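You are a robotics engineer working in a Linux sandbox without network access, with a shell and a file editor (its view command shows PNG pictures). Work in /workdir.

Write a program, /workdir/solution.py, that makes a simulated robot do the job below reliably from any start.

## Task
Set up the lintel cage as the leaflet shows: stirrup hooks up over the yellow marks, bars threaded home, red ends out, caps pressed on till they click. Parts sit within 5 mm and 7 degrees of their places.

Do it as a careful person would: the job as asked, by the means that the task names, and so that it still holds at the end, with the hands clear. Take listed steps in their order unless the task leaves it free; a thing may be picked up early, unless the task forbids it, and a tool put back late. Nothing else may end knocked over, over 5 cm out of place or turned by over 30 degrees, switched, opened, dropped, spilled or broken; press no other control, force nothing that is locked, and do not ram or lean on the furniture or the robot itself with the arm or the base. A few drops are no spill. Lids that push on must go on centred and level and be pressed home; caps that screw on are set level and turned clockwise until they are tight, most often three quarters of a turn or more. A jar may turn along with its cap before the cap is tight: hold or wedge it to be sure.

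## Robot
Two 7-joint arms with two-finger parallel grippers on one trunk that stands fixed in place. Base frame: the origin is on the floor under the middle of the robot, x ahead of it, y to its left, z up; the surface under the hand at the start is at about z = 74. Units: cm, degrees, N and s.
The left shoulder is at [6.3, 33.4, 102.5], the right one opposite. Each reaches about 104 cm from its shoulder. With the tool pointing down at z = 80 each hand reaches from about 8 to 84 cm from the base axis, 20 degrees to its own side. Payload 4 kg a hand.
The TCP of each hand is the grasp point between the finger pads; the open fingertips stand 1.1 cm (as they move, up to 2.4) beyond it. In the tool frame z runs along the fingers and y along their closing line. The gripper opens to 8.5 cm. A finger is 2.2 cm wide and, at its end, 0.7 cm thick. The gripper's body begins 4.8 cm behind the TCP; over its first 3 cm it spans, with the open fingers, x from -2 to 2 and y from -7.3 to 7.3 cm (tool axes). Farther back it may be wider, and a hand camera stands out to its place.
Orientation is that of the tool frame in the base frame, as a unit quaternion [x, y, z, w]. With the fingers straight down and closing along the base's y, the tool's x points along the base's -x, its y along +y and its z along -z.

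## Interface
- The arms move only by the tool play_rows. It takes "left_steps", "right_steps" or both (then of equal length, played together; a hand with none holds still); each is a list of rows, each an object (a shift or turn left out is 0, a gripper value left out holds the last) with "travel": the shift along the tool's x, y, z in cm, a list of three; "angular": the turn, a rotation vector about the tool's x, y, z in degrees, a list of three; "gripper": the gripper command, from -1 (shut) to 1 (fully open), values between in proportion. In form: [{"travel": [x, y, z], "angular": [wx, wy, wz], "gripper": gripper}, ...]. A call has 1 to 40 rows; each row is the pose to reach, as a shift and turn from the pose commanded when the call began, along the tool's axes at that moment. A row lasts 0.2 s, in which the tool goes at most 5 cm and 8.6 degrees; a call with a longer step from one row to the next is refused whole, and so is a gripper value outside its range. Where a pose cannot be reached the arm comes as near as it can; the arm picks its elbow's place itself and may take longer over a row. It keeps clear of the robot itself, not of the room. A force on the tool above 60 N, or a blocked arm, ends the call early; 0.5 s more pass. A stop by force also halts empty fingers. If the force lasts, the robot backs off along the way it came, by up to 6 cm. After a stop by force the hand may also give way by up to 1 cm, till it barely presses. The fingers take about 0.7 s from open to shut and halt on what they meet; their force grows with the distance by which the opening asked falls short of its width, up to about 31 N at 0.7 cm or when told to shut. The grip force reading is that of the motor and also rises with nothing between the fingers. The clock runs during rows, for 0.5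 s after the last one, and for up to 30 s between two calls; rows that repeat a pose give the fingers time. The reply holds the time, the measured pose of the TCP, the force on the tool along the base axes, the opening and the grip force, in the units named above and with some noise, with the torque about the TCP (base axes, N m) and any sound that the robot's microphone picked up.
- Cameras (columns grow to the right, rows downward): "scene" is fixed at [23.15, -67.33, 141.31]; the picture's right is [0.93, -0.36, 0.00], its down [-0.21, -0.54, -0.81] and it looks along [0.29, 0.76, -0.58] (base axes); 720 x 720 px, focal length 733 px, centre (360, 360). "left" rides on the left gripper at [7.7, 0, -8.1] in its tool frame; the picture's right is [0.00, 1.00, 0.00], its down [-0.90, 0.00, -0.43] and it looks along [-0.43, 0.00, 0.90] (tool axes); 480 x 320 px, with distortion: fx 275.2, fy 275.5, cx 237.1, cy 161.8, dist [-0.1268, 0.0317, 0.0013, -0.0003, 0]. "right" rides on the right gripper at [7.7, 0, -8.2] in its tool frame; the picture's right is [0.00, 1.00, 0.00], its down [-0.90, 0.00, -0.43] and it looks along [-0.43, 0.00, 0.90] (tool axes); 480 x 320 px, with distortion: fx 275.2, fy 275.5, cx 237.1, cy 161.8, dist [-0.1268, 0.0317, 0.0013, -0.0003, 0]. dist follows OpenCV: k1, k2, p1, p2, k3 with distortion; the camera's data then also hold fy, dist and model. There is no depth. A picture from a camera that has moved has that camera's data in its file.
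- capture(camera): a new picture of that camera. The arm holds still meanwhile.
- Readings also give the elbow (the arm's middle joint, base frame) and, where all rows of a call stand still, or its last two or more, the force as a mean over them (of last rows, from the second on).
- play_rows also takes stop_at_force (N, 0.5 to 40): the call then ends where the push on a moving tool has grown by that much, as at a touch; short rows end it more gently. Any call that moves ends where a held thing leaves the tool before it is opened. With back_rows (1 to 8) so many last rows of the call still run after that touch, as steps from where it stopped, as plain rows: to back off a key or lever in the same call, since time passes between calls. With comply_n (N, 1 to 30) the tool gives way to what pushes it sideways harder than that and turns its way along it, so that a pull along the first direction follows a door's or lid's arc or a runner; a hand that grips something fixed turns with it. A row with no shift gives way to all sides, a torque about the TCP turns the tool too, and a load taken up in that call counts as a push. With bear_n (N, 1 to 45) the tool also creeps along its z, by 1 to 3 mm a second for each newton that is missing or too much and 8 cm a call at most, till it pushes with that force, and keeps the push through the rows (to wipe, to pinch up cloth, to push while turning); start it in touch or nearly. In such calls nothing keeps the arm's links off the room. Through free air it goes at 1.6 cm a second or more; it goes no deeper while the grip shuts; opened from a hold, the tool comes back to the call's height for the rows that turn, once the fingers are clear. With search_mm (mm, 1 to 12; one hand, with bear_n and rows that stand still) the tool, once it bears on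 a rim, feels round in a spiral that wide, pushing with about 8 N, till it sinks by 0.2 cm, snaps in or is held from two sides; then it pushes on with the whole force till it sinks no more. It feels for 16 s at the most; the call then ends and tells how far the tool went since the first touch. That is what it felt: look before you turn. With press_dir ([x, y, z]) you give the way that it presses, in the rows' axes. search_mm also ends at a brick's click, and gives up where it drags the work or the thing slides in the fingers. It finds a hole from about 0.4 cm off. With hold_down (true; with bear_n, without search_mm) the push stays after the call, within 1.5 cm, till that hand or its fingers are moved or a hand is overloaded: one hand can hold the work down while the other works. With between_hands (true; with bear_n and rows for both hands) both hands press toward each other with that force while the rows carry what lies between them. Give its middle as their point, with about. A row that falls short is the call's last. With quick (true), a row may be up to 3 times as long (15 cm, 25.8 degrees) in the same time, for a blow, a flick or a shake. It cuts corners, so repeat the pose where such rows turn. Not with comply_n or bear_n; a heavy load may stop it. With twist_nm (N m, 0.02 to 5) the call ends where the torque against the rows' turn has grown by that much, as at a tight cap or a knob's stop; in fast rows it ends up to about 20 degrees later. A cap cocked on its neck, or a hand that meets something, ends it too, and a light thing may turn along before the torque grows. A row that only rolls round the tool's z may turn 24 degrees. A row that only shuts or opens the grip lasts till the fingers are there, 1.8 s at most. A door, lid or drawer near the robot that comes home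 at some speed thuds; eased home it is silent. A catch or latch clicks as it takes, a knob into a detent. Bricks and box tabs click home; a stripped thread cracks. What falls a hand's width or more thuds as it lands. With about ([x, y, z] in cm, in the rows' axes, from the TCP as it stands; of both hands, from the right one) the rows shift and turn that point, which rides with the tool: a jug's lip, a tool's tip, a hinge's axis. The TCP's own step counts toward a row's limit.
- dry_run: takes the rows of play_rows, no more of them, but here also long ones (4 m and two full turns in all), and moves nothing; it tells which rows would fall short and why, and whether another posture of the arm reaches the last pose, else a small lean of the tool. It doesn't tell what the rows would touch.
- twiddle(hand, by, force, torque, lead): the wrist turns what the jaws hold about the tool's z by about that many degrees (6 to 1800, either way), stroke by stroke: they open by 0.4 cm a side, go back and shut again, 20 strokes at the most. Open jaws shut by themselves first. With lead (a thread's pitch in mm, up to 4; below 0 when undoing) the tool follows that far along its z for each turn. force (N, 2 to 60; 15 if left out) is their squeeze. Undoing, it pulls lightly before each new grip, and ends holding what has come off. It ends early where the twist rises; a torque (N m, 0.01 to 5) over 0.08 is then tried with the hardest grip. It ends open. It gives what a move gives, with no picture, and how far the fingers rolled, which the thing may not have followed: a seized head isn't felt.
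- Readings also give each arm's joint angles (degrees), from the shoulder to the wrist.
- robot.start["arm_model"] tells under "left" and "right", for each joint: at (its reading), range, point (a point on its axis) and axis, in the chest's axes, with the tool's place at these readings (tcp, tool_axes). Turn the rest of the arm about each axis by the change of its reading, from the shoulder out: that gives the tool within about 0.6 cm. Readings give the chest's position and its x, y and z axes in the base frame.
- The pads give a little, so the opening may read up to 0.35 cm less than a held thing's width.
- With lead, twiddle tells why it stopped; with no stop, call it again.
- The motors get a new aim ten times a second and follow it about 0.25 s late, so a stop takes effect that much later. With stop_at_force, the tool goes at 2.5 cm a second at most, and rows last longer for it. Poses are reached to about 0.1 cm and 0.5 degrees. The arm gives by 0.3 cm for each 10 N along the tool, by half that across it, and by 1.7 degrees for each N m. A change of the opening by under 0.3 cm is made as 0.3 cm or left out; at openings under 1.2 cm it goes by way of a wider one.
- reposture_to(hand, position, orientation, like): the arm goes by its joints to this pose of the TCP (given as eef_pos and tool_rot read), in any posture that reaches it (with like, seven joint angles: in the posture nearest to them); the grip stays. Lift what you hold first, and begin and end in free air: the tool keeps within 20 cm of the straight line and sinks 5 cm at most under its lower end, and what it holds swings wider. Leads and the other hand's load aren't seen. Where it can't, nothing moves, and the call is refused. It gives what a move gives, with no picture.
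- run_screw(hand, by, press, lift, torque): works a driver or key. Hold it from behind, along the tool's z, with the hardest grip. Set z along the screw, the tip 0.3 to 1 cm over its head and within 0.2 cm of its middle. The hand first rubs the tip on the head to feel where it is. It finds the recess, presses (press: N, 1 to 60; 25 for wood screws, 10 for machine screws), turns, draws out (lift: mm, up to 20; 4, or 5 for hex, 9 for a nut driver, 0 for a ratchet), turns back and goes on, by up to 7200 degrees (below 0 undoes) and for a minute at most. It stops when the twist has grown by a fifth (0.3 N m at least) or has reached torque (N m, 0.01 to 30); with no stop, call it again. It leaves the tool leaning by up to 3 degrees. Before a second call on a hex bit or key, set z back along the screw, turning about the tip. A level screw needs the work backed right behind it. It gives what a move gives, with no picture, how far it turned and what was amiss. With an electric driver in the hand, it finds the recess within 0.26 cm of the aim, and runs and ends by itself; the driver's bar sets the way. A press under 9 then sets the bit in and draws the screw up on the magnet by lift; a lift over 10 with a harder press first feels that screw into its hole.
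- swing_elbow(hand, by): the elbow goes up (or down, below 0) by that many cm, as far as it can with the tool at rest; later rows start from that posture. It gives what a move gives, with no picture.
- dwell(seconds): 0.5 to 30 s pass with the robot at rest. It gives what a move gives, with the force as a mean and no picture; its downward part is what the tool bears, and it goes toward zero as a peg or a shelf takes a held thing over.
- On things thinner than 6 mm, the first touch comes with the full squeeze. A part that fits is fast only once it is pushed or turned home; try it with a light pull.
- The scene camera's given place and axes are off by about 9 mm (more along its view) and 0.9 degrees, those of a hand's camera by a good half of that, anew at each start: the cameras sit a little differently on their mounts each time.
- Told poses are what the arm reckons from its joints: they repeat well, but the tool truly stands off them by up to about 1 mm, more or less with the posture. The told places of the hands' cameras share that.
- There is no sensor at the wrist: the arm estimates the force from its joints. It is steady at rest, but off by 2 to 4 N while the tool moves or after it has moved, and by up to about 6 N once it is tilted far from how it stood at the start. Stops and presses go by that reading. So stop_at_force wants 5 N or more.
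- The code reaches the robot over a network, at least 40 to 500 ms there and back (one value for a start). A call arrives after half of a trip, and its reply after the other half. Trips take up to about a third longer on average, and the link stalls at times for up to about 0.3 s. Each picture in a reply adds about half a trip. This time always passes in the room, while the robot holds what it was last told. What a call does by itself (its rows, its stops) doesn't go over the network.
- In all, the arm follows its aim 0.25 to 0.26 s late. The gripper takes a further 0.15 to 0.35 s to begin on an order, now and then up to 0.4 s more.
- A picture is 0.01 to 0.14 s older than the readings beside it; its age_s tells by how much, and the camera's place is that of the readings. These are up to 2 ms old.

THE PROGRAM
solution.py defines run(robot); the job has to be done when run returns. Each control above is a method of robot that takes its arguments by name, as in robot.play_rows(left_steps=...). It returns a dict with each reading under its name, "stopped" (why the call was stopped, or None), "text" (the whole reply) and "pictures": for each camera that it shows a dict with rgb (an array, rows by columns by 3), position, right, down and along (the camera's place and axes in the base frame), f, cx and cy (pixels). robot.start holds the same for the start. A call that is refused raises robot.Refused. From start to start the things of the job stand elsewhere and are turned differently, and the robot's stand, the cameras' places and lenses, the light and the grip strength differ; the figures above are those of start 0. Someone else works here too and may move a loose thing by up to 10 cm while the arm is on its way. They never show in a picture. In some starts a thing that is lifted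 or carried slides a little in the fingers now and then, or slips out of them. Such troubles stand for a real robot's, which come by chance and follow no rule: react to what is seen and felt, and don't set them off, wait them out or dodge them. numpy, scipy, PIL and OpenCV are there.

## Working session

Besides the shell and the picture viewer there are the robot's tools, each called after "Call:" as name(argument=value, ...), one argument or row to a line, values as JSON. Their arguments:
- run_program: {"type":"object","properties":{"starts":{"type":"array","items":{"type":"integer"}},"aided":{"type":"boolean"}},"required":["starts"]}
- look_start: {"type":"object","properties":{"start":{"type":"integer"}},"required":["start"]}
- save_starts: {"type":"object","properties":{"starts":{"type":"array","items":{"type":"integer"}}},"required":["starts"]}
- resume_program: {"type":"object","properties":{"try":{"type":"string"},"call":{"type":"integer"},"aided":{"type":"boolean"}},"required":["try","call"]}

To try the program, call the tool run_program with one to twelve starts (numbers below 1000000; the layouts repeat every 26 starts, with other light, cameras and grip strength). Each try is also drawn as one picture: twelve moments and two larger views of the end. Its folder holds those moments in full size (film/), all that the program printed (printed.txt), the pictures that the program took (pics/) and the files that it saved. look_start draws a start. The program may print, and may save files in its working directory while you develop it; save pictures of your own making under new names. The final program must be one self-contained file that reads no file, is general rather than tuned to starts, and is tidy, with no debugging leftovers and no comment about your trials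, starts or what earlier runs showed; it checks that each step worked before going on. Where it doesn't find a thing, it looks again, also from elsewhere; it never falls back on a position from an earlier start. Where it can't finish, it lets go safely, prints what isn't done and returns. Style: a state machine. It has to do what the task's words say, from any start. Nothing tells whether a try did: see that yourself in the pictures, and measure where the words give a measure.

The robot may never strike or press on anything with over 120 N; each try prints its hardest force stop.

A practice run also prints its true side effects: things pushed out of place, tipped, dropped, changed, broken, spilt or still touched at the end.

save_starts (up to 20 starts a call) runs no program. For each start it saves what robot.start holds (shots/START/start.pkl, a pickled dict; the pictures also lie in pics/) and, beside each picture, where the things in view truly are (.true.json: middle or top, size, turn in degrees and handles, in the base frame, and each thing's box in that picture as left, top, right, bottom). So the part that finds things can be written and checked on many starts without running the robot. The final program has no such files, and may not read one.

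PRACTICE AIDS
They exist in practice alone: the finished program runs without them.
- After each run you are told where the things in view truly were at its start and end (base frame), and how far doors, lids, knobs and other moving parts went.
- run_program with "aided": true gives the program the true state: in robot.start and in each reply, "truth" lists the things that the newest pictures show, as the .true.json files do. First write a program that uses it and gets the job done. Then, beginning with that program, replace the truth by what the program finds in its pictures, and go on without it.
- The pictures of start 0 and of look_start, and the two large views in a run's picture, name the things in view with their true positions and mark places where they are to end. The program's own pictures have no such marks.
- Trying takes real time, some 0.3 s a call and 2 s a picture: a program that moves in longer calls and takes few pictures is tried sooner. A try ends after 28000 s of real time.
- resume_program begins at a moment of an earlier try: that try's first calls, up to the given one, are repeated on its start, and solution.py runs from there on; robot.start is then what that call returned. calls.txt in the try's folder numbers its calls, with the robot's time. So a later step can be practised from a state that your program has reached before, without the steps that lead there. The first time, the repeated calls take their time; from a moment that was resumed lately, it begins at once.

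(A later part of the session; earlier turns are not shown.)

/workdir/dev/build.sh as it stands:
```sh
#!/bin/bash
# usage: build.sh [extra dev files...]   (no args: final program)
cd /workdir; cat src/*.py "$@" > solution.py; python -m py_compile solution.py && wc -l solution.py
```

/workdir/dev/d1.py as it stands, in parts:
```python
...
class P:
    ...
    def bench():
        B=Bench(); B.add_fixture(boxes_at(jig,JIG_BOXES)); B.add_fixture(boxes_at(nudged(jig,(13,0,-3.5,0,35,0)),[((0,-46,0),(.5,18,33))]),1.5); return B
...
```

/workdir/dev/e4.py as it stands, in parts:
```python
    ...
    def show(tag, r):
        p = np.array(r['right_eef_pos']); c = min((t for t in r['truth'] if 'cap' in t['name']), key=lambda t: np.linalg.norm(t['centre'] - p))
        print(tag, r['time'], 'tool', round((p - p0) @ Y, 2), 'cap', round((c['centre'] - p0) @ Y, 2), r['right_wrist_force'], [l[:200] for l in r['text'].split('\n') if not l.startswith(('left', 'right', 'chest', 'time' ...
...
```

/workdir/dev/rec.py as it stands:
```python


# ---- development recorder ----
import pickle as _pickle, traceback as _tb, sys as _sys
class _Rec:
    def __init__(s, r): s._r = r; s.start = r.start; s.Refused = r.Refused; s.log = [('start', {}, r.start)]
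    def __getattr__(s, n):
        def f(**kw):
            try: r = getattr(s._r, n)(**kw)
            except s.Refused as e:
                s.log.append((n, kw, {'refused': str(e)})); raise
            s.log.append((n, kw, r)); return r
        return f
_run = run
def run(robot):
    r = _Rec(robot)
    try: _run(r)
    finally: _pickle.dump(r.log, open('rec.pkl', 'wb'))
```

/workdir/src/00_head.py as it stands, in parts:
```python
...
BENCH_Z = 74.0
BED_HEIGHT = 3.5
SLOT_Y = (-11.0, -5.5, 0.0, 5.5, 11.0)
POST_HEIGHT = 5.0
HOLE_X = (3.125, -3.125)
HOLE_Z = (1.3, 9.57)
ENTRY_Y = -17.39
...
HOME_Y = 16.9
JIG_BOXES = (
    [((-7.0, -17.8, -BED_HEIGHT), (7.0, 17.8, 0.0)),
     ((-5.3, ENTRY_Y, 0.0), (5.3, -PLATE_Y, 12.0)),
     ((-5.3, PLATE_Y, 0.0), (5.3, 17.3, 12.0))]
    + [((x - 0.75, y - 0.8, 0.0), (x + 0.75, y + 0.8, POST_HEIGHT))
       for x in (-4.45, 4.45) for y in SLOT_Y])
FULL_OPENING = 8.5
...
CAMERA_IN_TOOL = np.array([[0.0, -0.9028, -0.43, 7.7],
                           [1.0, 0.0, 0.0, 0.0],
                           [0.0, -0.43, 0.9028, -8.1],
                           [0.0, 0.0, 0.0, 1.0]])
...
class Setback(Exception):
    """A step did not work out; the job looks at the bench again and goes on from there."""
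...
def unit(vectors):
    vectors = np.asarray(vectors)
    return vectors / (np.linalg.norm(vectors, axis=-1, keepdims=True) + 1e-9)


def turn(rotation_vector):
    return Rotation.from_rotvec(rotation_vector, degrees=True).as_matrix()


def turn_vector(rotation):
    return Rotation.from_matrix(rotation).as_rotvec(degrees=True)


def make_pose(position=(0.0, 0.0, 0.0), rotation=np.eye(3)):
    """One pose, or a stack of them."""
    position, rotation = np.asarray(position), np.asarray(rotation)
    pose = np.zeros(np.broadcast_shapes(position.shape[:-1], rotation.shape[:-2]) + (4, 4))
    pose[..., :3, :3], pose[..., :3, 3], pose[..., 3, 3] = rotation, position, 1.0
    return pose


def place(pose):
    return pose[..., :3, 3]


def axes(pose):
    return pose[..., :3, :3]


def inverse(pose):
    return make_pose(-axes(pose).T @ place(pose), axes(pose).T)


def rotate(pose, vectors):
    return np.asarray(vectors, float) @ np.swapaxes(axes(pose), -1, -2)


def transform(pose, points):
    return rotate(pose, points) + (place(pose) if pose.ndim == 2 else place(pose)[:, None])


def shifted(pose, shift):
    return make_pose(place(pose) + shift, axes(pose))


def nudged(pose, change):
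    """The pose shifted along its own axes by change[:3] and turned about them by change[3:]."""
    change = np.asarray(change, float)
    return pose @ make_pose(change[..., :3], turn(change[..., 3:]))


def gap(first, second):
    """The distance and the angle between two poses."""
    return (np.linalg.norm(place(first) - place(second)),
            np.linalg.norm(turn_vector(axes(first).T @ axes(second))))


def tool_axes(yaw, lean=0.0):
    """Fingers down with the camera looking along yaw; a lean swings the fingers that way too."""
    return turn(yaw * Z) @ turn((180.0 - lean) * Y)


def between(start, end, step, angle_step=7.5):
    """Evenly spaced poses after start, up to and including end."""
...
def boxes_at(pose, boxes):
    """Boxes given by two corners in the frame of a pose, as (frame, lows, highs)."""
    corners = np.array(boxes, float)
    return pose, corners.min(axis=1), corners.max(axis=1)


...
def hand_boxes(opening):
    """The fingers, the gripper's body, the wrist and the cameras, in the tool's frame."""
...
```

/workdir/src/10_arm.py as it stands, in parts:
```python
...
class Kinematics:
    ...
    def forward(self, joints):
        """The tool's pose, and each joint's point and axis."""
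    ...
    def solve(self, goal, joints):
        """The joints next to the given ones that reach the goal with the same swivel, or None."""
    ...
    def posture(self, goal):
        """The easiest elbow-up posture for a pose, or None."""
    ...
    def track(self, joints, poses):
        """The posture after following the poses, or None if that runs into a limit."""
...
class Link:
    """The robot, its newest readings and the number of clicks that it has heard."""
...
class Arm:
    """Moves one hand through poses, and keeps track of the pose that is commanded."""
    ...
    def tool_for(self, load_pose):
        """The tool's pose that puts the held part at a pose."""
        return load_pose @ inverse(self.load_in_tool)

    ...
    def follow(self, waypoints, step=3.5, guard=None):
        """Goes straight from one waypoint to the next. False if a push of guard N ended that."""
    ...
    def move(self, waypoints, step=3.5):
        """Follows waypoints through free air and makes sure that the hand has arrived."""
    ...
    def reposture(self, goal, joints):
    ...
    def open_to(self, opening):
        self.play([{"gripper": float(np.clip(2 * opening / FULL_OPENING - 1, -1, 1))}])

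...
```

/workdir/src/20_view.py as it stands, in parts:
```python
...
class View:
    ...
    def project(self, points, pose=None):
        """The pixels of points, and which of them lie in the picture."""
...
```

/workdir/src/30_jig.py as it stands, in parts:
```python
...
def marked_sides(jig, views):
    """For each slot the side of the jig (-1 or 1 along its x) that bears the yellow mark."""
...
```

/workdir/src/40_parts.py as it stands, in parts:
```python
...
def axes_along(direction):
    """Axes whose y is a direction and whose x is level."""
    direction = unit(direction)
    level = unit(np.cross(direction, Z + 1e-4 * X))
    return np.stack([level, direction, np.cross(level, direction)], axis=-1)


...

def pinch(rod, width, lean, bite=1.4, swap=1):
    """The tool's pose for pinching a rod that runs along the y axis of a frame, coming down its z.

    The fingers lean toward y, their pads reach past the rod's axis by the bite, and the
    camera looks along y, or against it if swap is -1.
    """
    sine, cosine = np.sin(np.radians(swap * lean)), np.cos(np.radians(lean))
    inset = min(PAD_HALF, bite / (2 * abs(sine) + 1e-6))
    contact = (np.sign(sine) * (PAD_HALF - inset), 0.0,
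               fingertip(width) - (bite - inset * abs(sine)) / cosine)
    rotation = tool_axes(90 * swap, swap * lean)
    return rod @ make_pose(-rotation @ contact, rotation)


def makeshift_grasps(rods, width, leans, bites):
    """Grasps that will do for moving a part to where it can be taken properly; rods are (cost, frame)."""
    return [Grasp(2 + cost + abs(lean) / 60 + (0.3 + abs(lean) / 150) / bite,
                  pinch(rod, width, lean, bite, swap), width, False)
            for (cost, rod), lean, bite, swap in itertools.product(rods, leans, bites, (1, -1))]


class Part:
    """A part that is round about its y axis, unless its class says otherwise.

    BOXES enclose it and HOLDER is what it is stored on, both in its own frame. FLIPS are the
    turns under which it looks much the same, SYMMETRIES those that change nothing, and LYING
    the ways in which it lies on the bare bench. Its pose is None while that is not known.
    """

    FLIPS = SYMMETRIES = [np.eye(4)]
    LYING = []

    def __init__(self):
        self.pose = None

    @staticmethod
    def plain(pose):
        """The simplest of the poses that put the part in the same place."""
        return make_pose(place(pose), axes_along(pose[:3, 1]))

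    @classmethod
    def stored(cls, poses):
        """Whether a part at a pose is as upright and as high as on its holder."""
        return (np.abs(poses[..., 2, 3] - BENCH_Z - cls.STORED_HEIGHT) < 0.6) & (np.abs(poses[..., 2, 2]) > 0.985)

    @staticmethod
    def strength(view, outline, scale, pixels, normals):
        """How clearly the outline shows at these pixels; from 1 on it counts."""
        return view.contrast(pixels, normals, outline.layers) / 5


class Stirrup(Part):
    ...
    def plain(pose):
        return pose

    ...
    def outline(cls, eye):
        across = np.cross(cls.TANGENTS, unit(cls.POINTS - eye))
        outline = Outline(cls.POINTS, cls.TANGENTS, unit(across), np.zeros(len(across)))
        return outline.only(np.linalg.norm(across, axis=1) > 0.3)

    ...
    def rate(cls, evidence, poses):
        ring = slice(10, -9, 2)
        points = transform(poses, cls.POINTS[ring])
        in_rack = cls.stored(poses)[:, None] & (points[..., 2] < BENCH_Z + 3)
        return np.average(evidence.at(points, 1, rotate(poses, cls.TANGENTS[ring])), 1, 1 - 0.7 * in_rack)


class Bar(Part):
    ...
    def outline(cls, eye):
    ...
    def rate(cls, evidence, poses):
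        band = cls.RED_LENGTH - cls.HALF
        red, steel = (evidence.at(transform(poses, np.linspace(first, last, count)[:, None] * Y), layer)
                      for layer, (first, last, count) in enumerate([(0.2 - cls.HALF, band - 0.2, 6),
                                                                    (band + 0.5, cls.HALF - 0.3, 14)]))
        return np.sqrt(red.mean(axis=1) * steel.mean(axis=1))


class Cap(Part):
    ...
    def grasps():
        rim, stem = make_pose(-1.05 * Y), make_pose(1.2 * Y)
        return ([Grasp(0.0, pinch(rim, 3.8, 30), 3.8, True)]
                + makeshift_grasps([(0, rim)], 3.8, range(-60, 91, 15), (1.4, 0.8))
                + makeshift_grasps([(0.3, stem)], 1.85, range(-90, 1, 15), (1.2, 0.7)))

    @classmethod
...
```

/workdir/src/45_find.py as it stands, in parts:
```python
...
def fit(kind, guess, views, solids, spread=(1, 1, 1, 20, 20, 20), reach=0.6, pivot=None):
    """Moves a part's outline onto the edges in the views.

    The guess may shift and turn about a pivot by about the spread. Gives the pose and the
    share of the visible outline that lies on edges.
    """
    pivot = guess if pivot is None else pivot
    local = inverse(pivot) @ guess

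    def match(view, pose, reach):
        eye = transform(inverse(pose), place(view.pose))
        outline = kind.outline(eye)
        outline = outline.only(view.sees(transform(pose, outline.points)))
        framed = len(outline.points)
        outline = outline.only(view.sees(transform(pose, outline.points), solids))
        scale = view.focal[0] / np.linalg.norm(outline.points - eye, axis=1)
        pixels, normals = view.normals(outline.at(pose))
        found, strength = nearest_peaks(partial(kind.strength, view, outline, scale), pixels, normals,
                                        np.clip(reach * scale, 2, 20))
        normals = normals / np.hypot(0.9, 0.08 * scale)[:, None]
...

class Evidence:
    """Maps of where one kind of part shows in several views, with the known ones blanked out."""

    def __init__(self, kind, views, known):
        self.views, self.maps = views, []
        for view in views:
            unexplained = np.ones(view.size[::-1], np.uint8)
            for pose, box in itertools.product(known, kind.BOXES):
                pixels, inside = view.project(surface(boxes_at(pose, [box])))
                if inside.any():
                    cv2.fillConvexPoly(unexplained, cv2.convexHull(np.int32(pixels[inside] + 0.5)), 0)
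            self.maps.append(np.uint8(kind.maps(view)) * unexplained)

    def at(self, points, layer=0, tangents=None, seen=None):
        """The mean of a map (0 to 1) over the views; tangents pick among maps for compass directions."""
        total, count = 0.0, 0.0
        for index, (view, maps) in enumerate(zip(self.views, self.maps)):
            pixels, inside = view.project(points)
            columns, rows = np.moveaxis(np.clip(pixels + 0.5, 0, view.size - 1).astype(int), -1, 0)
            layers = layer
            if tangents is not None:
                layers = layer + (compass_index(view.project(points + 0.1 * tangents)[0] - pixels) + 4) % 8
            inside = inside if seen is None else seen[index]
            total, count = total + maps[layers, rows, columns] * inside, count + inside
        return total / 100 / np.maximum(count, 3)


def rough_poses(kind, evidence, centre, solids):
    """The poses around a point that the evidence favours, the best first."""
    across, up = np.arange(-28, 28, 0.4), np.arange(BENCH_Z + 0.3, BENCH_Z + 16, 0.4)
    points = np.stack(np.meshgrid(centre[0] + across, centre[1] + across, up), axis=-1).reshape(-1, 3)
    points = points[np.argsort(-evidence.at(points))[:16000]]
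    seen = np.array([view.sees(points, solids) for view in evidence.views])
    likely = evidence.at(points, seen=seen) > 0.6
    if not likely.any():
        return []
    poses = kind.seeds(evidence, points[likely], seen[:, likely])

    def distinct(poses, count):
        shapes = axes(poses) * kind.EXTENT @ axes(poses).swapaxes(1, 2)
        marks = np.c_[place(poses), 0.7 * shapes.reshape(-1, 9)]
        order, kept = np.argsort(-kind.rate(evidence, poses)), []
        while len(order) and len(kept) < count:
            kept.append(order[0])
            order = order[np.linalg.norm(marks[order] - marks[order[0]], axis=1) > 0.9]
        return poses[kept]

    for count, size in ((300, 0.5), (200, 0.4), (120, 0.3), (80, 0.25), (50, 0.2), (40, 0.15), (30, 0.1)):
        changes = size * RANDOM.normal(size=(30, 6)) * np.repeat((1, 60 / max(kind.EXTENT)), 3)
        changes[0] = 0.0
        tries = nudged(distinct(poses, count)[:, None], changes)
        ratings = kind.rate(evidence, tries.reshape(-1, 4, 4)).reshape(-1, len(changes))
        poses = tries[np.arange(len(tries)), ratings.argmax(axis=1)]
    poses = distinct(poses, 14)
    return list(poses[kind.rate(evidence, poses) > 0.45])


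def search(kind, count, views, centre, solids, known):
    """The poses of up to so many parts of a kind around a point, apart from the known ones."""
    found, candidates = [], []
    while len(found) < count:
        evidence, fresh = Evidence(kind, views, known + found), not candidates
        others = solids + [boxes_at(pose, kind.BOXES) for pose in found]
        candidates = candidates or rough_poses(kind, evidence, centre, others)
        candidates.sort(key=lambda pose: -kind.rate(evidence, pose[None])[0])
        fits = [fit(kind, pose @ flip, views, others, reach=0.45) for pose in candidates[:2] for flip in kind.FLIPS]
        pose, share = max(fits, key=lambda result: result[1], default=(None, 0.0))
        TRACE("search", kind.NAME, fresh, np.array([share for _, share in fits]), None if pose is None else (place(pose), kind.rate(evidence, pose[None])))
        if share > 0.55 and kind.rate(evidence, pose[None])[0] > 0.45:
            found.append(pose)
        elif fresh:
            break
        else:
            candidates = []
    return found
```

```bash
cd /workdir && cat > dev/ed.py <<'E'
def sub(f,a,b,c=1):
    import glob
    f=f if '/' in f else glob.glob(f'/workdir/src/{f}*')[0]
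    s=open(f).read(); assert s.count(a)>=1,(f,a); open(f,'w').write(s.replace(a,b,c))
E
python - <<'E'
exec(open('dev/ed.py').read())
sub('40','''        rim, stem = make_pose(-1.05 * Y), make_pose(1.2 * Y)
        return ([Grasp(0.0, pinch(rim, 3.8, 30), 3.8, True)]
                + makeshift_grasps([(0, rim)], 3.8, range(-60, 91, 15), (1.4, 0.8))
                + makeshift_grasps([(0.3, stem)], 1.85, range(-90, 1, 15), (1.2, 0.7)))
''','''        rims = [(0.0, make_pose(-1.05 * Y, turn(angle * X))) for angle in range(-60, 91, 15)]
        stems = [(0.3, make_pose(1.1 * Y, turn(angle * X))) for angle in range(-90, 1, 15)]
        return ([Grasp(0.0, pinch(make_pose(-1.05 * Y), 3.8, 30, 1.4), 3.8, True)]
                + makeshift_grasps(rims, 3.8, [0], (1.0, 0.5)) + makeshift_grasps(stems, 1.85, [0], (1.0, 0.5)))
''')
sub('40','def pinch(rod, width, lean, bite=1.4, swap=1):','def pinch(rod, width, lean, bite, swap=1):')
sub('45','''class Evidence:
    """Maps of where one kind of part shows in several views, with the known ones blanked out."""

    def __init__(self, kind, views, known):
        self.views, self.maps = views, []
        for view in views:
            unexplained = np.ones(view.size[::-1], np.uint8)
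            for pose, box in itertools.product(known, kind.BOXES):
                pixels, inside = view.project(surface(boxes_at(pose, [box])))
                if inside.any():
                    cv2.fillConvexPoly(unexplained, cv2.convexHull(np.int32(pixels[inside] + 0.5)), 0)
            self.maps.append(np.uint8(kind.maps(view)) * unexplained)
''','''def silhouette(view, solids):
    """The pixels of a view that the solids cover."""
    covered = np.zeros(view.size[::-1], np.uint8)
    for frame, lows, highs in solids:
        for low, high in zip(lows, highs):
            pixels, inside = view.project(surface((frame, [low], [high])))
            if inside.any():
                cv2.fillConvexPoly(covered, cv2.convexHull(np.int32(pixels[inside] + 0.5)), 1)
    return covered > 0


class Evidence:
    """Maps of where one kind of part shows in several views, with the known ones blanked out."""

    UNSEEN = 255

    def __init__(self, kind, views, known):
        self.views, self.maps = views, [np.uint8(kind.maps(view)) for view in views]
        for view, maps in zip(self.views, self.maps):
            maps[:, silhouette(view, [boxes_at(pose, kind.BOXES) for pose in known])] = 0
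            maps[:, silhouette(view, view.hands)] = self.UNSEEN
''')
sub('45','''            inside = inside if seen is None else seen[index]
            total, count = total + maps[layers, rows, columns] * inside, count + inside
''','''            values = maps[layers, rows, columns]
            inside = (inside if seen is None else seen[index]) & (values != self.UNSEEN)
            total, count = total + values * inside, count + inside
''')
sub('45','''    local = inverse(pivot) @ guess

''','''    local = inverse(pivot) @ guess
    if kind.stored(guess):
        solids = solids + [boxes_at(kind.on_holder(guess), kind.HOLDER)]

''')
sub('40','''
    @staticmethod
    def strength(view, outline, scale, pixels, normals):
        """How''','''
    @classmethod
    def on_holder(cls, pose):
        return make_pose((*pose[:2, 3], BENCH_Z + cls.STORED_HEIGHT), axes_along(pose[:3, 1] * (X + Y)))

    @staticmethod
    def strength(view, outline, scale, pixels, normals):
        """How''')
sub('45','''    poses = distinct(poses, 14)
    return list(poses[kind.rate(evidence, poses) > 0.45])
''','''    lowest = transform(poses, kind.outline(100 * (X + Y + Z)).points)[..., 2].min(axis=1)
    likely = (lowest > BENCH_Z - 0.8) & (kind.rate(evidence, poses) > 0.45)
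    return list(distinct(poses[likely], 14)) if likely.any() else []
''')
sub('45','''        TRACE("search", kind.NAME, fresh, np.array([share for _, share in fits]), None if pose is None else (place(pose), kind.rate(evidence, pose[None])))
''','')
sub('45','            found.append(pose)','            found.append(kind.plain(pose))')
E
cat > src/50_room.py <<'E'
# ---------------------------------------------------------------------------- the bench

def surface(solid, spacing=0.6):
    """Points that cover the faces of a solid's boxes."""
    frame, lows, highs = solid
    points = []
    for low, high in zip(lows, highs):
        counts = np.ceil((high - low) / spacing).astype(int) + 1
        grid = np.stack(np.meshgrid(*map(np.linspace, low, high, counts)), axis=-1).reshape(-1, 3)
        points.append(grid[((grid == low) | (grid == high)).any(axis=1)])
    return transform(frame, np.concatenate(points))


def clearance(solids, obstacles, floor=BENCH_Z):
    """How far the solids stay from the obstacle points and above the floor, up to 3 cm."""
    least = 3.0
    for frame, lows, highs in solids:
        up = frame[2, :3]
        lowest = frame[2, 3] + np.minimum(lows * up, highs * up).sum(axis=1).min()
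        local = (obstacles - place(frame)) @ axes(frame)
        for axis in (1, 0, 2):
            local = local[(local[:, axis] > lows[:, axis].min() - least)
                          & (local[:, axis] < highs[:, axis].max() + least)]
        outside = np.maximum(lows[:, None] - local, local - highs[:, None]).max(axis=2)
        least = min(lowest - floor, outside.min(initial=least))
    return least


def drawn_back(tool, distance=5.0):
    return shifted(tool, -distance * tool[:3, 2])


Access = namedtuple("Access", "cost tool opening")
Transfer = namedtuple("Transfer", "cost grasp pick put goal")


class Bench:
    """What stands on the bench, and how the hands get about above it."""

    SAFE_Z = 106.0
    ABOVE_PARTS_Z = BENCH_Z + 10

    def __init__(self):
        self.fixtures = []
        self.fixture_points = np.zeros((0, 3))
        self.parts = []

    def add_fixture(self, solid, spacing=0.6):
        self.fixtures.append(solid)
        self.fixture_points = np.r_[self.fixture_points, surface(solid, spacing)]

    def part_solids(self, *left_out):
        return [boxes_at(part.pose, part.BOXES) for part in self.parts
                if part.pose is not None and part not in left_out]

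    def solids(self, *left_out):
        return self.fixtures + self.part_solids(*left_out)

    def obstacles(self, arm, *left_out):
        """Points on all that an arm must not touch."""
        return np.concatenate([self.fixture_points]
                              + [surface(solid) for solid in self.part_solids(*left_out)]
                              + [surface(solid, 2.0) for solid in arm.other.solids(arm.other.pose)])

    def route(self, arm, goal, halfway):
        """The lowest clear way to the goal: up, across by way of the halfway axes, and down."""
        obstacles, start = self.obstacles(arm), arm.aim

        def free(waypoints, margin):
            return all(clearance(arm.solids(pose), obstacles) > margin
                       for first, second in zip(waypoints, waypoints[1:])
                       for pose in between(first, second, 1.2, 4.0))

        def raised(pose, height):
            return shifted(pose, max(0.0, height - pose[2, 3]) * Z)

        tight = min(1.2, *(clearance(arm.solids(pose), obstacles) for pose in (start, goal))) - 0.4
        for height in np.arange(min(start[2, 3], goal[2, 3]), 135.0, 1.5):
            top, end = raised(start, height), raised(goal, height)
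            across = [top, make_pose((place(top) + place(end)) / 2, halfway), end]
            if free([top] + across, 1.0) and free([start, top], tight) and free([end, goal], tight):
                return across + [goal]
        raise Setback(f"no clear way for the {arm.side} hand")

    def travel(self, arm, goal):
        """Takes a hand through free air to a pose, and the arm into an easy posture."""
        kinematics = arm.kinematics
        joints = kinematics.posture(goal)
        if joints is None:
            raise Setback(f"out of the {arm.side} arm's reach")
        halfway = axes(arm.aim) @ turn(turn_vector(axes(arm.aim).T @ axes(goal)) / 2)
        if abs(joints[6] - arm.joints[6]) > 120:
            by_joints = axes(kinematics.forward((arm.joints + joints) / 2)[0])
            fingers = unit(arm.aim[:3, 2] + goal[:3, 2])
            halfway = turn(np.degrees(np.cross(by_joints[:, 2], fingers))) @ by_joints
        waypoints = self.route(arm, goal, halfway)
        poses = [pose for first, second in zip([arm.aim] + waypoints, waypoints)
                 for pose in between(first, second, 6.0, 15.0)]
        reached = kinematics.track(arm.joints, poses)
        arm.follow(waypoints[:1], 2.0)
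        if (reached is None or np.abs(reached - joints).max() > 70
                or kinematics.strain(reached) > kinematics.strain(joints) + 1.5):
            height = self.SAFE_Z + (8 if arm.load else 0)
            above = [shifted(pose, max(0.0, height - pose[2, 3]) * Z) for pose in (arm.aim, goal)]
            above_joints = kinematics.solve(above[1], joints)
            arm.follow(above[:1])
            arm.reposture(above[1], joints if above_joints is None else above_joints)
        else:
            arm.follow(waypoints[1:3])
        arm.move([goal])

    def viewpoint(self, arm, eye, target):
        """The handiest tool pose that puts the arm's camera at the eye, looking at the target."""
        along = unit(target - eye)
        right = unit(np.cross(along, Z + 0.01 * X))
        camera = make_pose(eye, np.array([right, np.cross(along, right), along]).T)
        obstacles, best = self.obstacles(arm), (np.inf, None)
        for roll in range(0, 360, 30):
            pose = nudged(camera, (0, 0, 0, 0, 0, roll)) @ inverse(CAMERA_IN_TOOL)
            if pose[2, 2] > -0.3 or clearance(arm.solids(pose), obstacles, self.ABOVE_PARTS_Z) < 2.5:
                continue
            joints = arm.kinematics.posture(pose)
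            if joints is not None:
                cost = arm.kinematics.strain(joints) + np.abs(joints - arm.joints).max() / 120
                best = min(best, (cost, pose), key=lambda choice: choice[0])
        return best[1]

    def look(self, arm, target, offsets, most=None):
        """Pictures of a target from those of the offsets that the arm's camera can get to."""
        views = []
        for offset in offsets:
            pose = self.viewpoint(arm, target + offset, target)
            if pose is not None:
                self.travel(arm, pose)
                views.append(arm.look())
                if len(views) == most:
                    break
        return views

    @staticmethod
    def access(arm, part, pose, grasp, obstacles):
        """How a hand gets to and from a grasp on a part that lies at a pose, or None."""
        tool, own = pose @ grasp.tool, surface(boxes_at(pose, part.BOXES))

        def room(opening, distance, points):
            return clearance([boxes_at(drawn_back(tool, distance), hand_boxes(opening))], points, BENCH_Z - 1)

        if (tool[2, 2] > 0.05 or clearance([boxes_at(tool, hand_boxes(grasp.width))], own[:0]) < 0
                or room(grasp.width, 0, obstacles) < 0.1):
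            return None
        least, opening = max((min(0.8, *(room(opening, distance, np.r_[obstacles, own]) for distance in (0, 2, 5))),
                              opening) for opening in grasp.width + np.array([0.9, 1.6, 2.2]))
        joints = arm.kinematics.posture(drawn_back(tool)) if least > 0.1 else None
        strain = np.inf if joints is None else arm.kinematics.strain(arm.kinematics.solve(tool, joints))
        return Access(strain / 2 + 2 * (0.8 - least), tool, opening) if strain < np.inf else None

    def transfer(self, arm, part, grasps, goals):
        """The easiest way to take a part to one of the goals with one of the grasps, or None."""
        obstacles, best = self.obstacles(arm, part), None
        for symmetry in part.SYMMETRIES:
            for grasp in sorted(grasps, key=lambda grasp: grasp.cost):
                if best and grasp.cost + 0.2 > best.cost:
                    break
                handy = [goal for goal in goals if (goal @ grasp.tool)[2, 2] < 0.05]
                pick = handy and self.access(arm, part, part.pose @ symmetry, grasp, obstacles)
                for goal in handy:
                    if not pick or best and grasp.cost + pick.cost + 0.2 > best.cost:
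                        break
                    put = self.access(arm, part, goal, grasp, obstacles)
                    if put and (not best or grasp.cost + pick.cost + put.cost < best.cost):
                        best = Transfer(grasp.cost + pick.cost + put.cost, grasp, pick, put, goal)
            if best:
                break
        return best


E
cat > src/60_job.py <<'E'
# ------------------------------------------------------------------------------ the job

class Seat:
    """Where one part belongs, and the part that sits there once the step is done."""

    def __init__(self, name, kind, pose):
        self.name, self.kind, self.pose = name, kind, pose
        self.part = None
        self.tries = 0

    def along(self, distance):
        return shifted(self.pose, distance * self.pose[:3, 1])

    def offset(self, pose):
        return transform(inverse(self.pose), place(pose))

    def holds(self, pose):
        distance, angle = gap(self.pose, self.kind.plain(pose))
        return distance < 0.5 and angle < 7

    def entered_by(self, pose):
        """Whether a bar at a pose has its tip in this seat's hole, or a cap is on its bar."""
        if self.kind is Bar:
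            hole = transform(inverse(pose), place(self.along(Bar.HALF + ENTRY_Y + 1.5 - HOME_Y)))
            return np.hypot(hole[0], hole[2]) < 1 and hole[1] < Bar.HALF
        return self.kind is Cap and np.linalg.norm(self.offset(pose)) < 1.5


class Job:
    """The state machine. Each state is a method that returns the next one."""

    PATIENCE = 30
    TRIES_PER_SEAT = 10
    # In the jig's frame: where a camera goes relative to what it looks at, and where idle hands wait.
    ALL_ROUND = [(-14, -18, 26), (10, -17, 27), (0, 0, 33), (10, 17, 27), (-14, 18, 26), (-21, 2, 25)]
    WATCH_FROM = {"left": [(-24, 6, 19), (-20, 20, 24), (-10, 30, 28), (-28, 0, 28)],
                  "right": [(-14, -28, 17), (-22, -24, 22), (-4, -32, 24), (-30, -14, 26)]}
    PARKING = {"left": (-16, 32, 32), "right": (-16, -50, 32)}
    # How near to the entry plate the TCP may come, as y in the jig's frame.
    PUSH_LIMIT = -20.7

    def __init__(self, robot):
        self.link = Link(robot)
        self.left, self.right = Arm(self.link, "left"), Arm(self.link, "right")
        self.left.other, self.right.other = self.right, self.left
        self.bench = Bench()
        self.jig = None
        self.seats = []
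        self.holders = {Stirrup: [], Bar: [], Cap: []}
        self.arm = self.left
        self.seat = self.part = self.transfer = self.trouble_spot = None

    def run(self):
        state, setbacks = self.find_jig, 0
        while state and setbacks < self.PATIENCE:
            try:
                state = state()
            except Setback as setback:
                print(f"{state.__name__}: {setback}")
                state, setbacks = self.recover, setbacks + 1
        self.finish()

    # Helpers

    def arm_for(self, kind):
        return self.left if kind is Stirrup else self.right

    def set_jig(self, jig):
        """Starts the bench anew, with the jig and the leaflet's stand behind it."""
        self.jig, self.bench = jig, Bench()
        self.bench.add_fixture(boxes_at(jig, JIG_BOXES))
        stand = nudged(jig, (13, 0, -BED_HEIGHT, 0, 35, 0))
        self.bench.add_fixture(boxes_at(stand, [((0, -46, 0), (0.5, 18, 33))]), 1.5)

    def look(self, arm, target, offsets, most=None):
        return self.bench.look(arm, target, rotate(self.jig, offsets), most)

    def look_with_both(self, target):
        """A picture from the working hand, where it is, and one from the other hand."""
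        other = self.arm.other
        return self.look(other, target, self.WATCH_FROM[other.side], 1) + [self.arm.look()]

    def park(self, arm):
        position = transform(self.jig, self.PARKING[arm.side])
        self.bench.travel(arm, make_pose(position, tool_axes(180 if arm is self.left else 90)))

    def loose_parts(self, kind):
        seated = [seat.part for seat in self.seats]
        return [part for part in self.bench.parts if type(part) is kind and part not in seated]

    def resting_places(self, part):
        """Where a part can be laid down: the vacant holders, and clear spots on the bench."""
        others = np.concatenate([surface(solid) for solid in self.bench.part_solids(part)])
        turns = [make_pose(rotation=turn(yaw * Z)) for yaw in range(0, 360, 45)]
        holders = [holder @ yaw for holder in self.holders[type(part)]
                   for yaw in (turns[::4] if type(part) is Stirrup else turns[:1])
                   if clearance([boxes_at(holder, part.BOXES)], others) > 0.4]
        obstacles = np.r_[others, self.bench.fixture_points]
        spots = [nudged(self.jig, (x, y, -BED_HEIGHT, 0, 0, 0)) for x, y in ((-8, 29), (0, -32), (0, -44))]
        spots = [spot for spot in spots
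                 if np.linalg.norm(obstacles - place(spot), axis=1).min() > max(part.EXTENT) + 1]
        return holders, [spot @ yaw @ lying for spot, yaw, lying in itertools.product(spots, turns, part.LYING)]

    def check_grip(self):
        if not self.arm.holding:
            raise Setback(f"the {self.part.NAME} is not in the fingers")

    def measure_load(self, target):
        """Finds out how the part sits in the fingers, in which it may have slid."""
        arm = self.arm
        views = self.look_with_both(target)
        self.check_grip()
        pads = nudged(arm.pose, (0, 0, 1.3, 0, 0, 0))
        best = (None, 0.0)
        for angle in (0, -3, 3, -7, 7, -12, 12, -20, 20):
            guess = nudged(pads, (0, 0, 0, 0, angle, 0)) @ inverse(pads) @ arm.load_pose
            result = fit(type(self.part), guess, views, self.bench.solids(), (1, 0.1, 1, 2, 15, 2), pivot=pads)
            best = max(best, result, key=lambda result: result[1])
            if best[1] > 0.75:
                break
        if best[1] < 0.4:
            raise Setback(f"the {self.part.NAME} does not show where the fingers should hold it")
        arm.load_in_tool = inverse(arm.pose) @ best[0]

    def bring_to(self, pose, target):
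        """Carries the part to a pose, and corrects for the way it then sits in the fingers."""
        self.bench.travel(self.arm, self.arm.tool_for(pose))
        for _ in range(3):
            self.measure_load(target)
            distance, angle = gap(self.arm.load_pose, pose)
            self.bench.travel(self.arm, self.arm.tool_for(pose))
            if distance < 0.6 and angle < 3:
                break

    def lower_to(self, pose, height):
        """Lowers the part from a height above a pose till it rests. False if it stops short."""
        arm, above = self.arm, shifted(pose, height * Z)
        self.bring_to(above, place(above) - 2 * Z)
        arm.follow([arm.tool_for(pose)], 0.5, guard=10)
        self.check_grip()
        if gap(arm.load_pose, pose)[0] < 0.5:
            return True
        arm.move([arm.tool_for(above)], 1.5)
        return False

    def let_go(self):
        arm = self.arm
        self.part.pose, arm.load = self.part.plain(arm.load_pose), None
        arm.open_to(self.transfer.put.opening)
        arm.move([drawn_back(arm.aim)], 2.0)

    def locate(self, part, views, spread=(1, 1, 1, 20, 20, 20)):
        """Updates the pose of a part that should be about where it was. False if it does not show."""
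        pose, share = fit(type(part), part.pose, views, self.bench.solids(part), spread)
        if share > 0.45:
            part.pose = part.plain(pose)
        return share > 0.45

    # States

    def find_jig(self):
        """Looks for the jig, first from where the hands are and then from elsewhere."""
        def overviews():
            yield self.left.look()
            yield self.right.look()
            for arm, y in ((self.left, 25), (self.left, 50), (self.right, -10), (self.right, -35)):
                yield from self.bench.look(arm, np.array([62, y, BENCH_Z]), [(-20, 0, 46)])

        for view in overviews():
            clearness, jig = spot_jig(view)
            if clearness > 0.3:
                self.set_jig(calibrate(jig, [view])[0])
                return self.measure_jig
        raise Setback("the jig does not show")

    def measure_jig(self):
        """Calibrates both cameras on the jig, reads its marks and lays out the steps of the job."""
        views = []
        for arm, sights in ((self.left, ((-9, (-22, -6, 19)), (-9, (6, 14, 24)), (0, (-14, 18, 24)),
                                         (9, (-22, 0, 16)), (9, (-6, -18, 19)), (9, (8, -12, 22)))),
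                            (self.right, ((8, (-14, -22, 22)), (6, (0, -26, 24)), (-6, (-24, -4, 19)),
                                          (-8, (0, -10, 24)), (-16, (-14, -20, 18)), (-16, (2, -22, 17))))):
            self.park(arm.other)
            for y, offset in sights:
                views += self.look(arm, transform(self.jig, (0, y, 4)), [offset])
        jig, shares = calibrate(self.jig, views)
        for arm in (self.left, self.right):
            if sum(share > 0.6 for view, share in zip(views, shares) if view.arm is arm) < 3:
                raise Setback(f"the jig does not match the {arm.side} hand's pictures")
        sides = marked_sides(jig, views)
        self.set_jig(jig)
        for slot in reversed(range(len(SLOT_Y))):
            pose = make_pose((0, SLOT_Y[slot], 5.5), turn(90 * (1 + sides[slot]) * Z))
            self.seats.append(Seat(f"stirrup {slot + 1}", Stirrup, jig @ pose))
        for row, z in zip(("lower", "upper"), HOLE_Z):
            for kind, y in ((Bar, HOME_Y - Bar.HALF), (Cap, HOME_Y - 2 * Bar.HALF + 0.5)):
                self.seats += [Seat(f"{row} {side} {kind.NAME}", kind, jig @ make_pose((x, y, z)))
                               for side, x in zip(("far", "near"), HOLE_X)]
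        self.bench.parts = [seat.kind() for seat in self.seats]
        return self.survey

    def survey(self):
        """Looks all round for the parts whose place is not known, and checks the others in view."""
        for arm, kinds, spots in ((self.right, (Bar, Cap), [(-6, -38), (2, -24), (2, -54), (-16, -18), (6, -4)]),
                                  (self.left, (Stirrup,), [(-16, 3), (-2, 0), (-12, -14), (-12, 20), (6, 12)])):
            centres = [transform(self.jig, (x, y, 0)) for x, y in spots]
            if arm is self.arm and self.trouble_spot is not None:
                centres.insert(0, np.r_[(centres[0] + 2 * self.trouble_spot)[:2] / 3, self.jig[2, 3]])
            for centre in centres:
                if all(part.pose is not None for kind in kinds for part in self.loose_parts(kind)):
                    break
                self.park(arm.other)
                if arm.opening < FULL_OPENING - 0.5:
                    self.bench.travel(arm, shifted(arm.aim, max(0.0, Bench.SAFE_Z - 8 - arm.aim[2, 3]) * Z))
                    arm.open_to(FULL_OPENING)
                views = self.look(arm, centre, np.multiply(self.ALL_ROUND, 1.2 if Bar in kinds else 1.0))
                for kind in kinds:
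                    self.take_stock(kind, views, centre)
        self.trouble_spot = None
        return self.choose

    def take_stock(self, kind, views, centre):
        loose = self.loose_parts(kind)
        for part in loose:
            if (part.pose is not None and sum(view.project(place(part.pose))[1] for view in views) >= 3
                    and not self.locate(part, views)):
                part.pose = None
        lost = [part for part in loose if part.pose is None]
        known = [part.pose for part in self.bench.parts if type(part) is kind and part.pose is not None]
        found = search(kind, len(lost), views, centre, self.bench.solids(), known)
        for part, pose in zip(lost, found):
            part.pose = pose
        for part in lost[:len(found)]:
            self.locate(part, views)
            if self.seat is None and kind.stored(part.pose):
                self.holders[kind].append(kind.on_holder(part.pose))
                self.bench.add_fixture(boxes_at(self.holders[kind][-1], kind.HOLDER))

    def choose(self):
        """Takes the next step of the leaflet, a part for it, and a way to handle that part."""
        self.seat = seat = next((seat for seat in self.seats if seat.part is None), None)
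        if seat is None or seat.tries >= self.TRIES_PER_SEAT:
            return None
        seat.tries += 1
        self.arm = self.arm_for(seat.kind)
        parts = [part for part in self.loose_parts(seat.kind) if part.pose is not None]
        if not parts:
            raise Setback(f"no {seat.kind.NAME} shows")
        parts.sort(key=lambda part: (not seat.entered_by(part.pose), part.stored(part.pose),
                                     -seat.offset(part.pose) @ rotate(inverse(seat.pose), rotate(self.jig, X + Y))))
        for self.part in parts:
            if seat.holds(self.part.pose) and seat.kind is not Cap:
                seat.part = self.part
                return self.choose
            grasps, goal = [grasp for grasp in seat.kind.grasps() if grasp.firm], seat.pose
            if seat.kind is Bar:
                grasps, goal = (Bar.END_GRASPS, goal) if seat.entered_by(self.part.pose) else (grasps, seat.along(-14))
            self.transfer = self.bench.transfer(self.arm, self.part, grasps, [goal])
            self.direct = self.transfer is not None
            for goals in self.resting_places(self.part):
                self.transfer = self.transfer or self.bench.transfer(self.arm, self.part, seat.kind.grasps(), goals)
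            if self.transfer:
                return self.pick
        raise Setback(f"there is no way to take hold of a {seat.kind.NAME}")

    def pick(self):
        """Goes to the part, makes sure that it is still there, and takes hold of it."""
        arm, part, (_, grasp, access, _, _) = self.arm, self.part, self.transfer
        tool_in_part = inverse(part.pose) @ access.tool
        self.bench.travel(arm, drawn_back(access.tool))
        if not self.locate(part, [arm.look()], (0.4, 0.4, 0.2, 2, 2, 2)):
            raise Setback(f"the {part.NAME} is no longer where it was")
        tool = part.pose @ tool_in_part
        arm.open_to(access.opening)
        arm.follow([drawn_back(tool, 4.0), tool], 0.5, guard=10)
        if gap(arm.pose, tool)[0] > 0.5:
            raise Setback(f"something is in the way of the {part.NAME}")
        arm.open_to(0.0)
        if abs(arm.opening - grasp.width) > 0.3:
            raise Setback(f"the fingers did not close on the {part.NAME} as they should")
        arm.load, arm.load_in_tool, arm.load_width, part.pose = part, inverse(grasp.tool), grasp.width, None
        return self.deliver

    def deliver(self):
        if not self.direct:
            return self.lay_down
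        return {Stirrup: self.seat_stirrup, Bar: self.thread_bar, Cap: self.press_cap}[self.seat.kind]

    def lay_down(self):
        """Puts the part where it can be taken with a better grip."""
        if not self.lower_to(self.transfer.goal, 4.5):
            raise Setback(f"the {self.part.NAME} does not come to rest")
        self.let_go()
        self.trouble_spot, self.part.pose = place(self.part.pose), None
        return self.survey

    def seat_stirrup(self):
        if not self.lower_to(self.seat.pose, POST_HEIGHT + 1.5):
            raise Setback("the stirrup does not go down between its posts")
        self.let_go()
        return self.verify

    def thread_bar(self):
        """Pushes the bar in as far as this grip allows."""
        arm, seat = self.arm, self.seat
        hole = place(seat.along(Bar.HALF + ENTRY_Y - HOME_Y))
        if seat.entered_by(arm.load_pose):
            arm.follow([arm.tool_for(seat.along(seat.offset(arm.load_pose)[1]))], 0.5)
        else:
            self.bring_to(seat.along(ENTRY_Y - 1.8 - HOME_Y), hole - 4 * seat.pose[:3, 1])
        overshoot = transform(inverse(self.jig), place(arm.tool_for(seat.pose)))[1] - self.PUSH_LIMIT
        depth = -overshoot if overshoot > 1 else 0.0
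        arm.follow([arm.tool_for(seat.along(depth - 1.5))], 0.5, guard=12) and arm.follow(
            [arm.tool_for(seat.along(depth or 0.7))], 0.3, guard=12)
        self.check_grip()
        reached = seat.offset(arm.load_pose)[1]
        if reached < depth - 0.6:
            arm.follow([arm.tool_for(seat.along(reached - 1.5))], 0.5)
            raise Setback("the bar has run against something")
        self.let_go()
        return self.choose if depth else self.verify

    def press_cap(self):
        """Slides the cap onto the bar's end and presses harder and harder till it clicks."""
        arm, seat, clicks = self.arm, self.seat, self.link.clicks
        if not seat.entered_by(arm.load_pose):
            self.bring_to(seat.along(-4.0), place(seat.along(-2.0)))
        arm.follow([arm.tool_for(seat.pose)], 0.3, guard=10)
        self.check_grip()
        if not seat.entered_by(arm.load_pose):
            arm.move([arm.tool_for(seat.along(-4.0))], 1.0)
            raise Setback("the cap does not slide onto the bar")
        for depth in np.arange(0.5, 3.9, 0.55):
            if self.link.clicks == clicks:
                arm.follow([arm.tool_for(seat.along(depth))], 0.3)
        arm.follow([arm.tool_for(seat.along(seat.offset(arm.load_pose)[1] + 0.1))], 0.5)
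        self.let_go()
        if self.link.clicks == clicks:
            raise Setback("the cap has not clicked")
        return self.verify

    def verify(self):
        """Looks whether the part sits in its place now that the hand is off it."""
        target = place(self.seat.along(-Bar.HALF + 2 if self.seat.kind is Bar else 0))
        views = [self.arm.look(), self.arm.other.look()]
        if not (self.locate(self.part, views, (0.4, 0.4, 0.4, 5, 5, 5)) and self.seat.holds(self.part.pose)):
            raise Setback(f"the {self.seat.name} does not sit in its place")
        self.seat.part = self.part
        return self.choose

    def recover(self):
        """Goes on with what is still in the hand; else backs off and takes stock."""
        arm = self.arm
        if not self.seats:
            return self.find_jig
        if arm.holding:
            self.seat.tries += 1
            return self.deliver if self.seat.tries < self.TRIES_PER_SEAT else None
        if self.part is not None and self.part is not self.seat.part:
            pose = arm.load_pose if arm.load else self.part.pose
            self.trouble_spot = self.trouble_spot if pose is None else place(pose)
            if arm.opening < self.transfer.pick.opening - 0.3:
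                arm.open_to(self.transfer.pick.opening)
            arm.load = self.part.pose = None
            arm.follow([drawn_back(arm.aim)], 2.0)
        return self.survey

    def finish(self):
        """Sets down what is still held, takes the hands away and tells what is not done."""
        arm = self.arm
        if arm.load:
            with suppress(Setback):
                arm.follow([shifted(arm.aim, (BENCH_Z - arm.aim[2, 3]) * Z)], 0.5, guard=8)
            with suppress(Setback):
                self.let_go()
        for arm in (arm, arm.other):
            with suppress(Setback):
                self.park(arm) if self.jig is not None else None
        undone = [seat.name for seat in self.seats if seat.part is None] if self.seats else ["the whole cage"]
        print("Not done: " + ", ".join(undone) if undone else "The cage is set up.")


def run(robot):
    Job(robot).run()
E
cat > dev/trace.py <<'E'


# ---- development trace ----
import builtins as _b, time as _t
np.set_printoptions(suppress=True, precision=2, linewidth=220)
_LOG = open('log.txt', 'w'); _J = [None]
def _n(): return len(_J[0].link.robot.log) - 1
def log(*a): _b.print(_n(), *a, file=_LOG, flush=True)
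def print(*a): log('PRINT', *a); _b.print(_n(), *a)
def _d(a, b):
    d = inverse(a) @ b; return np.r_[place(d), turn_vector(axes(d))]
def _inJ(p): return _d(_J[0].jig, p)
def _err(kind, p):
    T = [t for t in _J[0].link.readings.get('truth', []) if kind.NAME in t['name']]
    if not T: return ''
    t = min(T, key=lambda t: np.linalg.norm(t['centre'] - place(p)))
    return 'err', rotate(inverse(_J[0].jig), place(p) - t['centre']), t['tilt']
def _wrap(cls, name, after=None, before=None):
    f = getattr(cls, name)
    def g(s, *a, **k):
        b = before(s, *a, **k) if before else None
        r = f(s, *a, **k)
        if after: after(s, r, b, *a, **k)
        return r
    g.__name__ = name; setattr(cls, name, g)
_wrap(Job, '__init__', lambda s, *a: _J.__setitem__(0, s))
for _s in 'find_jig measure_jig survey pick lay_down seat_stirrup thread_bar press_cap verify recover finish'.split():
    _wrap(Job, _s, before=lambda s, _s=_s: log('==', _s, s.seat and s.seat.name, 't', s.link.readings['time'], 'cpu', round(_t.process_time())))
_S = []
_fit = fit
def fit(*a, **k):
    r = _fit(*a, **k); _S.append(round(float(r[1]), 2)); return r
_cal = calibrate
def calibrate(j, v):
    r = _cal(j, v); log('cal', place(r[0]), turn_vector(axes(r[0])), np.array(r[1]), _J[0].left.mount, _J[0].right.mount)
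    _pickle.dump((r[0], _J[0].left.mount, _J[0].right.mount, _J[0].left.tint, _J[0].right.tint), open('cal.pkl', 'wb')); return r
_spot = spot_jig
def spot_jig(v):
    r = _spot(v); log('spot', round(r[0], 2)); return r
_search = search
def search(kind, count, views, *a):
    r = _search(kind, count, views, *a); log('search', kind.NAME, count, len(r), 'views', len(views)); return r
_wrap(Job, 'locate', lambda s, r, b, part, *a, **k: log('  locate', part.NAME, _S, _inJ(part.pose), 'moved', _d(b, part.pose), *_err(part, part.pose)), lambda s, part, *a, **k: (_S.clear(), part.pose)[1])
_wrap(Job, 'measure_load', lambda s, r, b, *a, **k: log('  load', _S, 'change', _d(b, s.arm.load_in_tool), *_err(s.part, s.arm.load_pose)), lambda s, *a, **k: (_S.clear(), s.arm.load_in_tool)[1])
_wrap(Job, 'let_go', before=lambda s, *a, **k: log('  let go', _inJ(s.arm.load_pose), 'F', rotate(inverse(s.jig), s.arm.force), *_err(s.part, s.arm.load_pose)))
_wrap(Bench, 'transfer', lambda s, r, b, arm, part, g, goals: log('  transfer', len(g), len(goals), 'cpu', round(_t.process_time() - b, 1), r and (np.array([r.grasp.cost, r.pick.cost, r.put.cost, r.pick.opening, r.put.opening]), place(r.grasp.tool), r.pick.tool[:3, 2], r.put.tool[:3, 2])), lambda *a: _t.process_time())
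_wrap(Link, 'call', lambda s, r, b, c, **k: (r.get('stopped') or r.get('heard')) and log('  !', (r.get('stopped') or '')[:60], r.get('heard'), 'F', _J[0].arm.force))
E
dev/build.sh dev/trace.py dev/rec.py
```

```text
1734 solution.py
```

Call:
run_program(
  starts=[3,5],
  aided=true,
)

```text
start 3: the program crashed; ended at 0 s after 0 calls; force stops 0; side effects: none; picture: runs/013_start3/film.png
truly, at the start (base frame, cm): lintel stirrup middle [40.0, 30.7, 80.3], turned -90.0 degrees; lintel stirrup middle [40.0, 25.7, 80.3], turned -90.0 degrees; lintel stirrup middle [40.0, 20.7, 80.3], turned -90.0 degrees; lintel stirrup middle [40.0, 15.7, 80.3], turned -90.0 degrees; lintel stirrup middle [39.9, 10.7, 80.3], turned -90.0 degrees; red-ended bar middle [35.9, -18.1, 76.1], turned 180.0 degrees; red-ended bar middle [39.8, -18.1, 76.1], turned 0.0 degrees; red-ended bar middle [43.8, -18.2, 76.1], turned 0.0 degrees; red-ended bar middle [47.9, -18.2, 76.1], turned 180.0 degrees; mushroom cap middle [65.9, -11.2, 76.4], turned 176.0 degrees; mushroom cap middle [65.9, -19.0, 76.4], turned 176.0 degrees; mushroom cap middle [65.8, -26.8, 76.4], turned 176.0 degrees; mushroom cap middle [65.8, -34.6, 76.4], turned 176.0 degrees
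truly, at the end (base frame, cm): lintel stirrup middle [40.0, 30.7, 80.3], turned -90.0 degrees; lintel stirrup middle [40.0, 25.7, 80.3], turned -90.0 degrees; lintel stirrup middle [40.0, 20.7, 80.3], turned -90.0 degrees; lintel stirrup middle [40.0, 15.7, 80.3], turned -90.0 degrees; lintel stirrup middle [39.9, 10.7, 80.3], turned -90.0 degrees; red-ended bar middle [35.9, -18.1, 76.1], turned 180.0 degrees; red-ended bar middle [39.8, -18.1, 76.1], turned 0.0 degrees; red-ended bar middle [43.8, -18.2, 76.1], turned 0.0 degrees; red-ended bar middle [47.9, -18.2, 76.1], turned 180.0 degrees; mushroom cap middle [65.9, -11.2, 76.4], turned 176.0 degrees; mushroom cap middle [65.9, -19.0, 76.4], turned 176.0 degrees; mushroom cap middle [65.8, -26.8, 76.4], turned 176.0 degrees; mushroom cap middle [65.8, -34.6, 76.4], turned 176.0 degrees
Traceback (most recent call last):
  File "solution.py", line 796, in <module>
    class Stirrup(Part):
  File "solution.py", line 807, in Stirrup
    HOLDER = [((-5.1, 0.4 * side, -STORED_HEIGHT), (5.1, 1.1 * side, -3.05)) for side in (-1, 1)]
                                   ^^^^^^^^^^^^^
NameError: name 'STORED_HEIGHT' is not defined. Did you mean: 'BED_HEIGHT'?

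start 5: the program crashed; ended at 0 s after 0 calls; force stops 0; side effects: none; picture: runs/013_start5/film.png
truly, at the start (base frame, cm): lintel stirrup middle [49.0, 33.2, 80.3], turned -94.0 degrees; lintel stirrup middle [48.6, 28.2, 80.3], turned -94.0 degrees; lintel stirrup middle [48.2, 23.2, 80.3], turned -94.0 degrees; lintel stirrup middle [47.9, 18.2, 80.3], turned -94.0 degrees; lintel stirrup middle [47.5, 13.2, 80.3], turned -94.0 degrees; red-ended bar middle [41.5, -15.3, 76.1], turned 176.0 degrees; red-ended bar middle [45.3, -15.6, 76.1], turned -4.0 degrees; red-ended bar middle [49.3, -15.9, 76.1], turned -4.0 degrees; red-ended bar middle [53.4, -16.2, 76.1], turned 176.0 degrees; mushroom cap middle [71.8, -10.5, 76.4], turned 172.0 degrees; mushroom cap middle [71.2, -18.3, 76.4], turned 172.0 degrees; mushroom cap middle [70.7, -26.0, 76.4], turned 172.0 degrees; mushroom cap middle [70.1, -33.8, 76.4], turned 172.0 degrees
truly, at the end (base frame, cm): lintel stirrup middle [49.0, 33.2, 80.3], turned -94.0 degrees; lintel stirrup middle [48.6, 28.2, 80.3], turned -94.0 degrees; lintel stirrup middle [48.2, 23.2, 80.3], turned -94.0 degrees; lintel stirrup middle [47.9, 18.2, 80.3], turned -94.0 degrees; lintel stirrup middle [47.5, 13.2, 80.3], turned -94.0 degrees; red-ended bar middle [41.5, -15.3, 76.1], turned 176.0 degrees; red-ended bar middle [45.3, -15.6, 76.1], turned -4.0 degrees; red-ended bar middle [49.3, -15.9, 76.1], turned -4.0 degrees; red-ended bar middle [53.4, -16.2, 76.1], turned 176.0 degrees; mushroom cap middle [71.8, -10.5, 76.4], turned 172.0 degrees; mushroom cap middle [71.2, -18.3, 76.4], turned 172.0 degrees; mushroom cap middle [70.7, -26.0, 76.4], turned 172.0 degrees; mushroom cap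 middle [70.1, -33.8, 76.4], turned 172.0 degrees
Traceback (most recent call last):
  File "solution.py", line 796, in <module>
    class Stirrup(Part):
  File "solution.py", line 807, in Stirrup
    HOLDER = [((-5.1, 0.4 * side, -STORED_HEIGHT), (5.1, 1.1 * side, -3.05)) for side in (-1, 1)]
                                   ^^^^^^^^^^^^^
NameError: name 'STORED_HEIGHT' is not defined. Did you mean: 'BED_HEIGHT'?
```

```bash
cd /workdir && python - <<'E'
exec(open('dev/ed.py').read())
sub('40','HOLDER = [((-5.1, 0.4 * side, -STORED_HEIGHT), (5.1, 1.1 * side, -3.05)) for side in (-1, 1)]','HOLDER = [((-5.1, -1.1, -STORED_HEIGHT), (5.1, -0.4, -3.05)), ((-5.1, 0.4, -STORED_HEIGHT), (5.1, 1.1, -3.05))]')
E
cat > dev/build.sh <<'E'
#!/bin/bash
# usage: build.sh [extra dev files...]   (no args: final program)
cd /workdir; cat src/*.py "$@" > solution.py; mkdir -p /tmp/b; cd /tmp/b; python -c "import runpy; runpy.run_path('/workdir/solution.py')" && wc -l /workdir/solution.py
E
wc src/*; dev/build.sh dev/trace.py dev/rec.py
```

```text
  155   694  5508 src/00_head.py
  227   949  9340 src/10_arm.py
   19   250  1339 src/15_wire.py
  176  1094  9194 src/20_view.py
  108   716  5951 src/30_jig.py
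  296  1728 14241 src/40_parts.py
  128   754  6600 src/45_find.py
  176   963  8603 src/50_room.py
  384  2086 19079 src/60_job.py
 1669  9234 79855 total
1734 /workdir/solution.py
```

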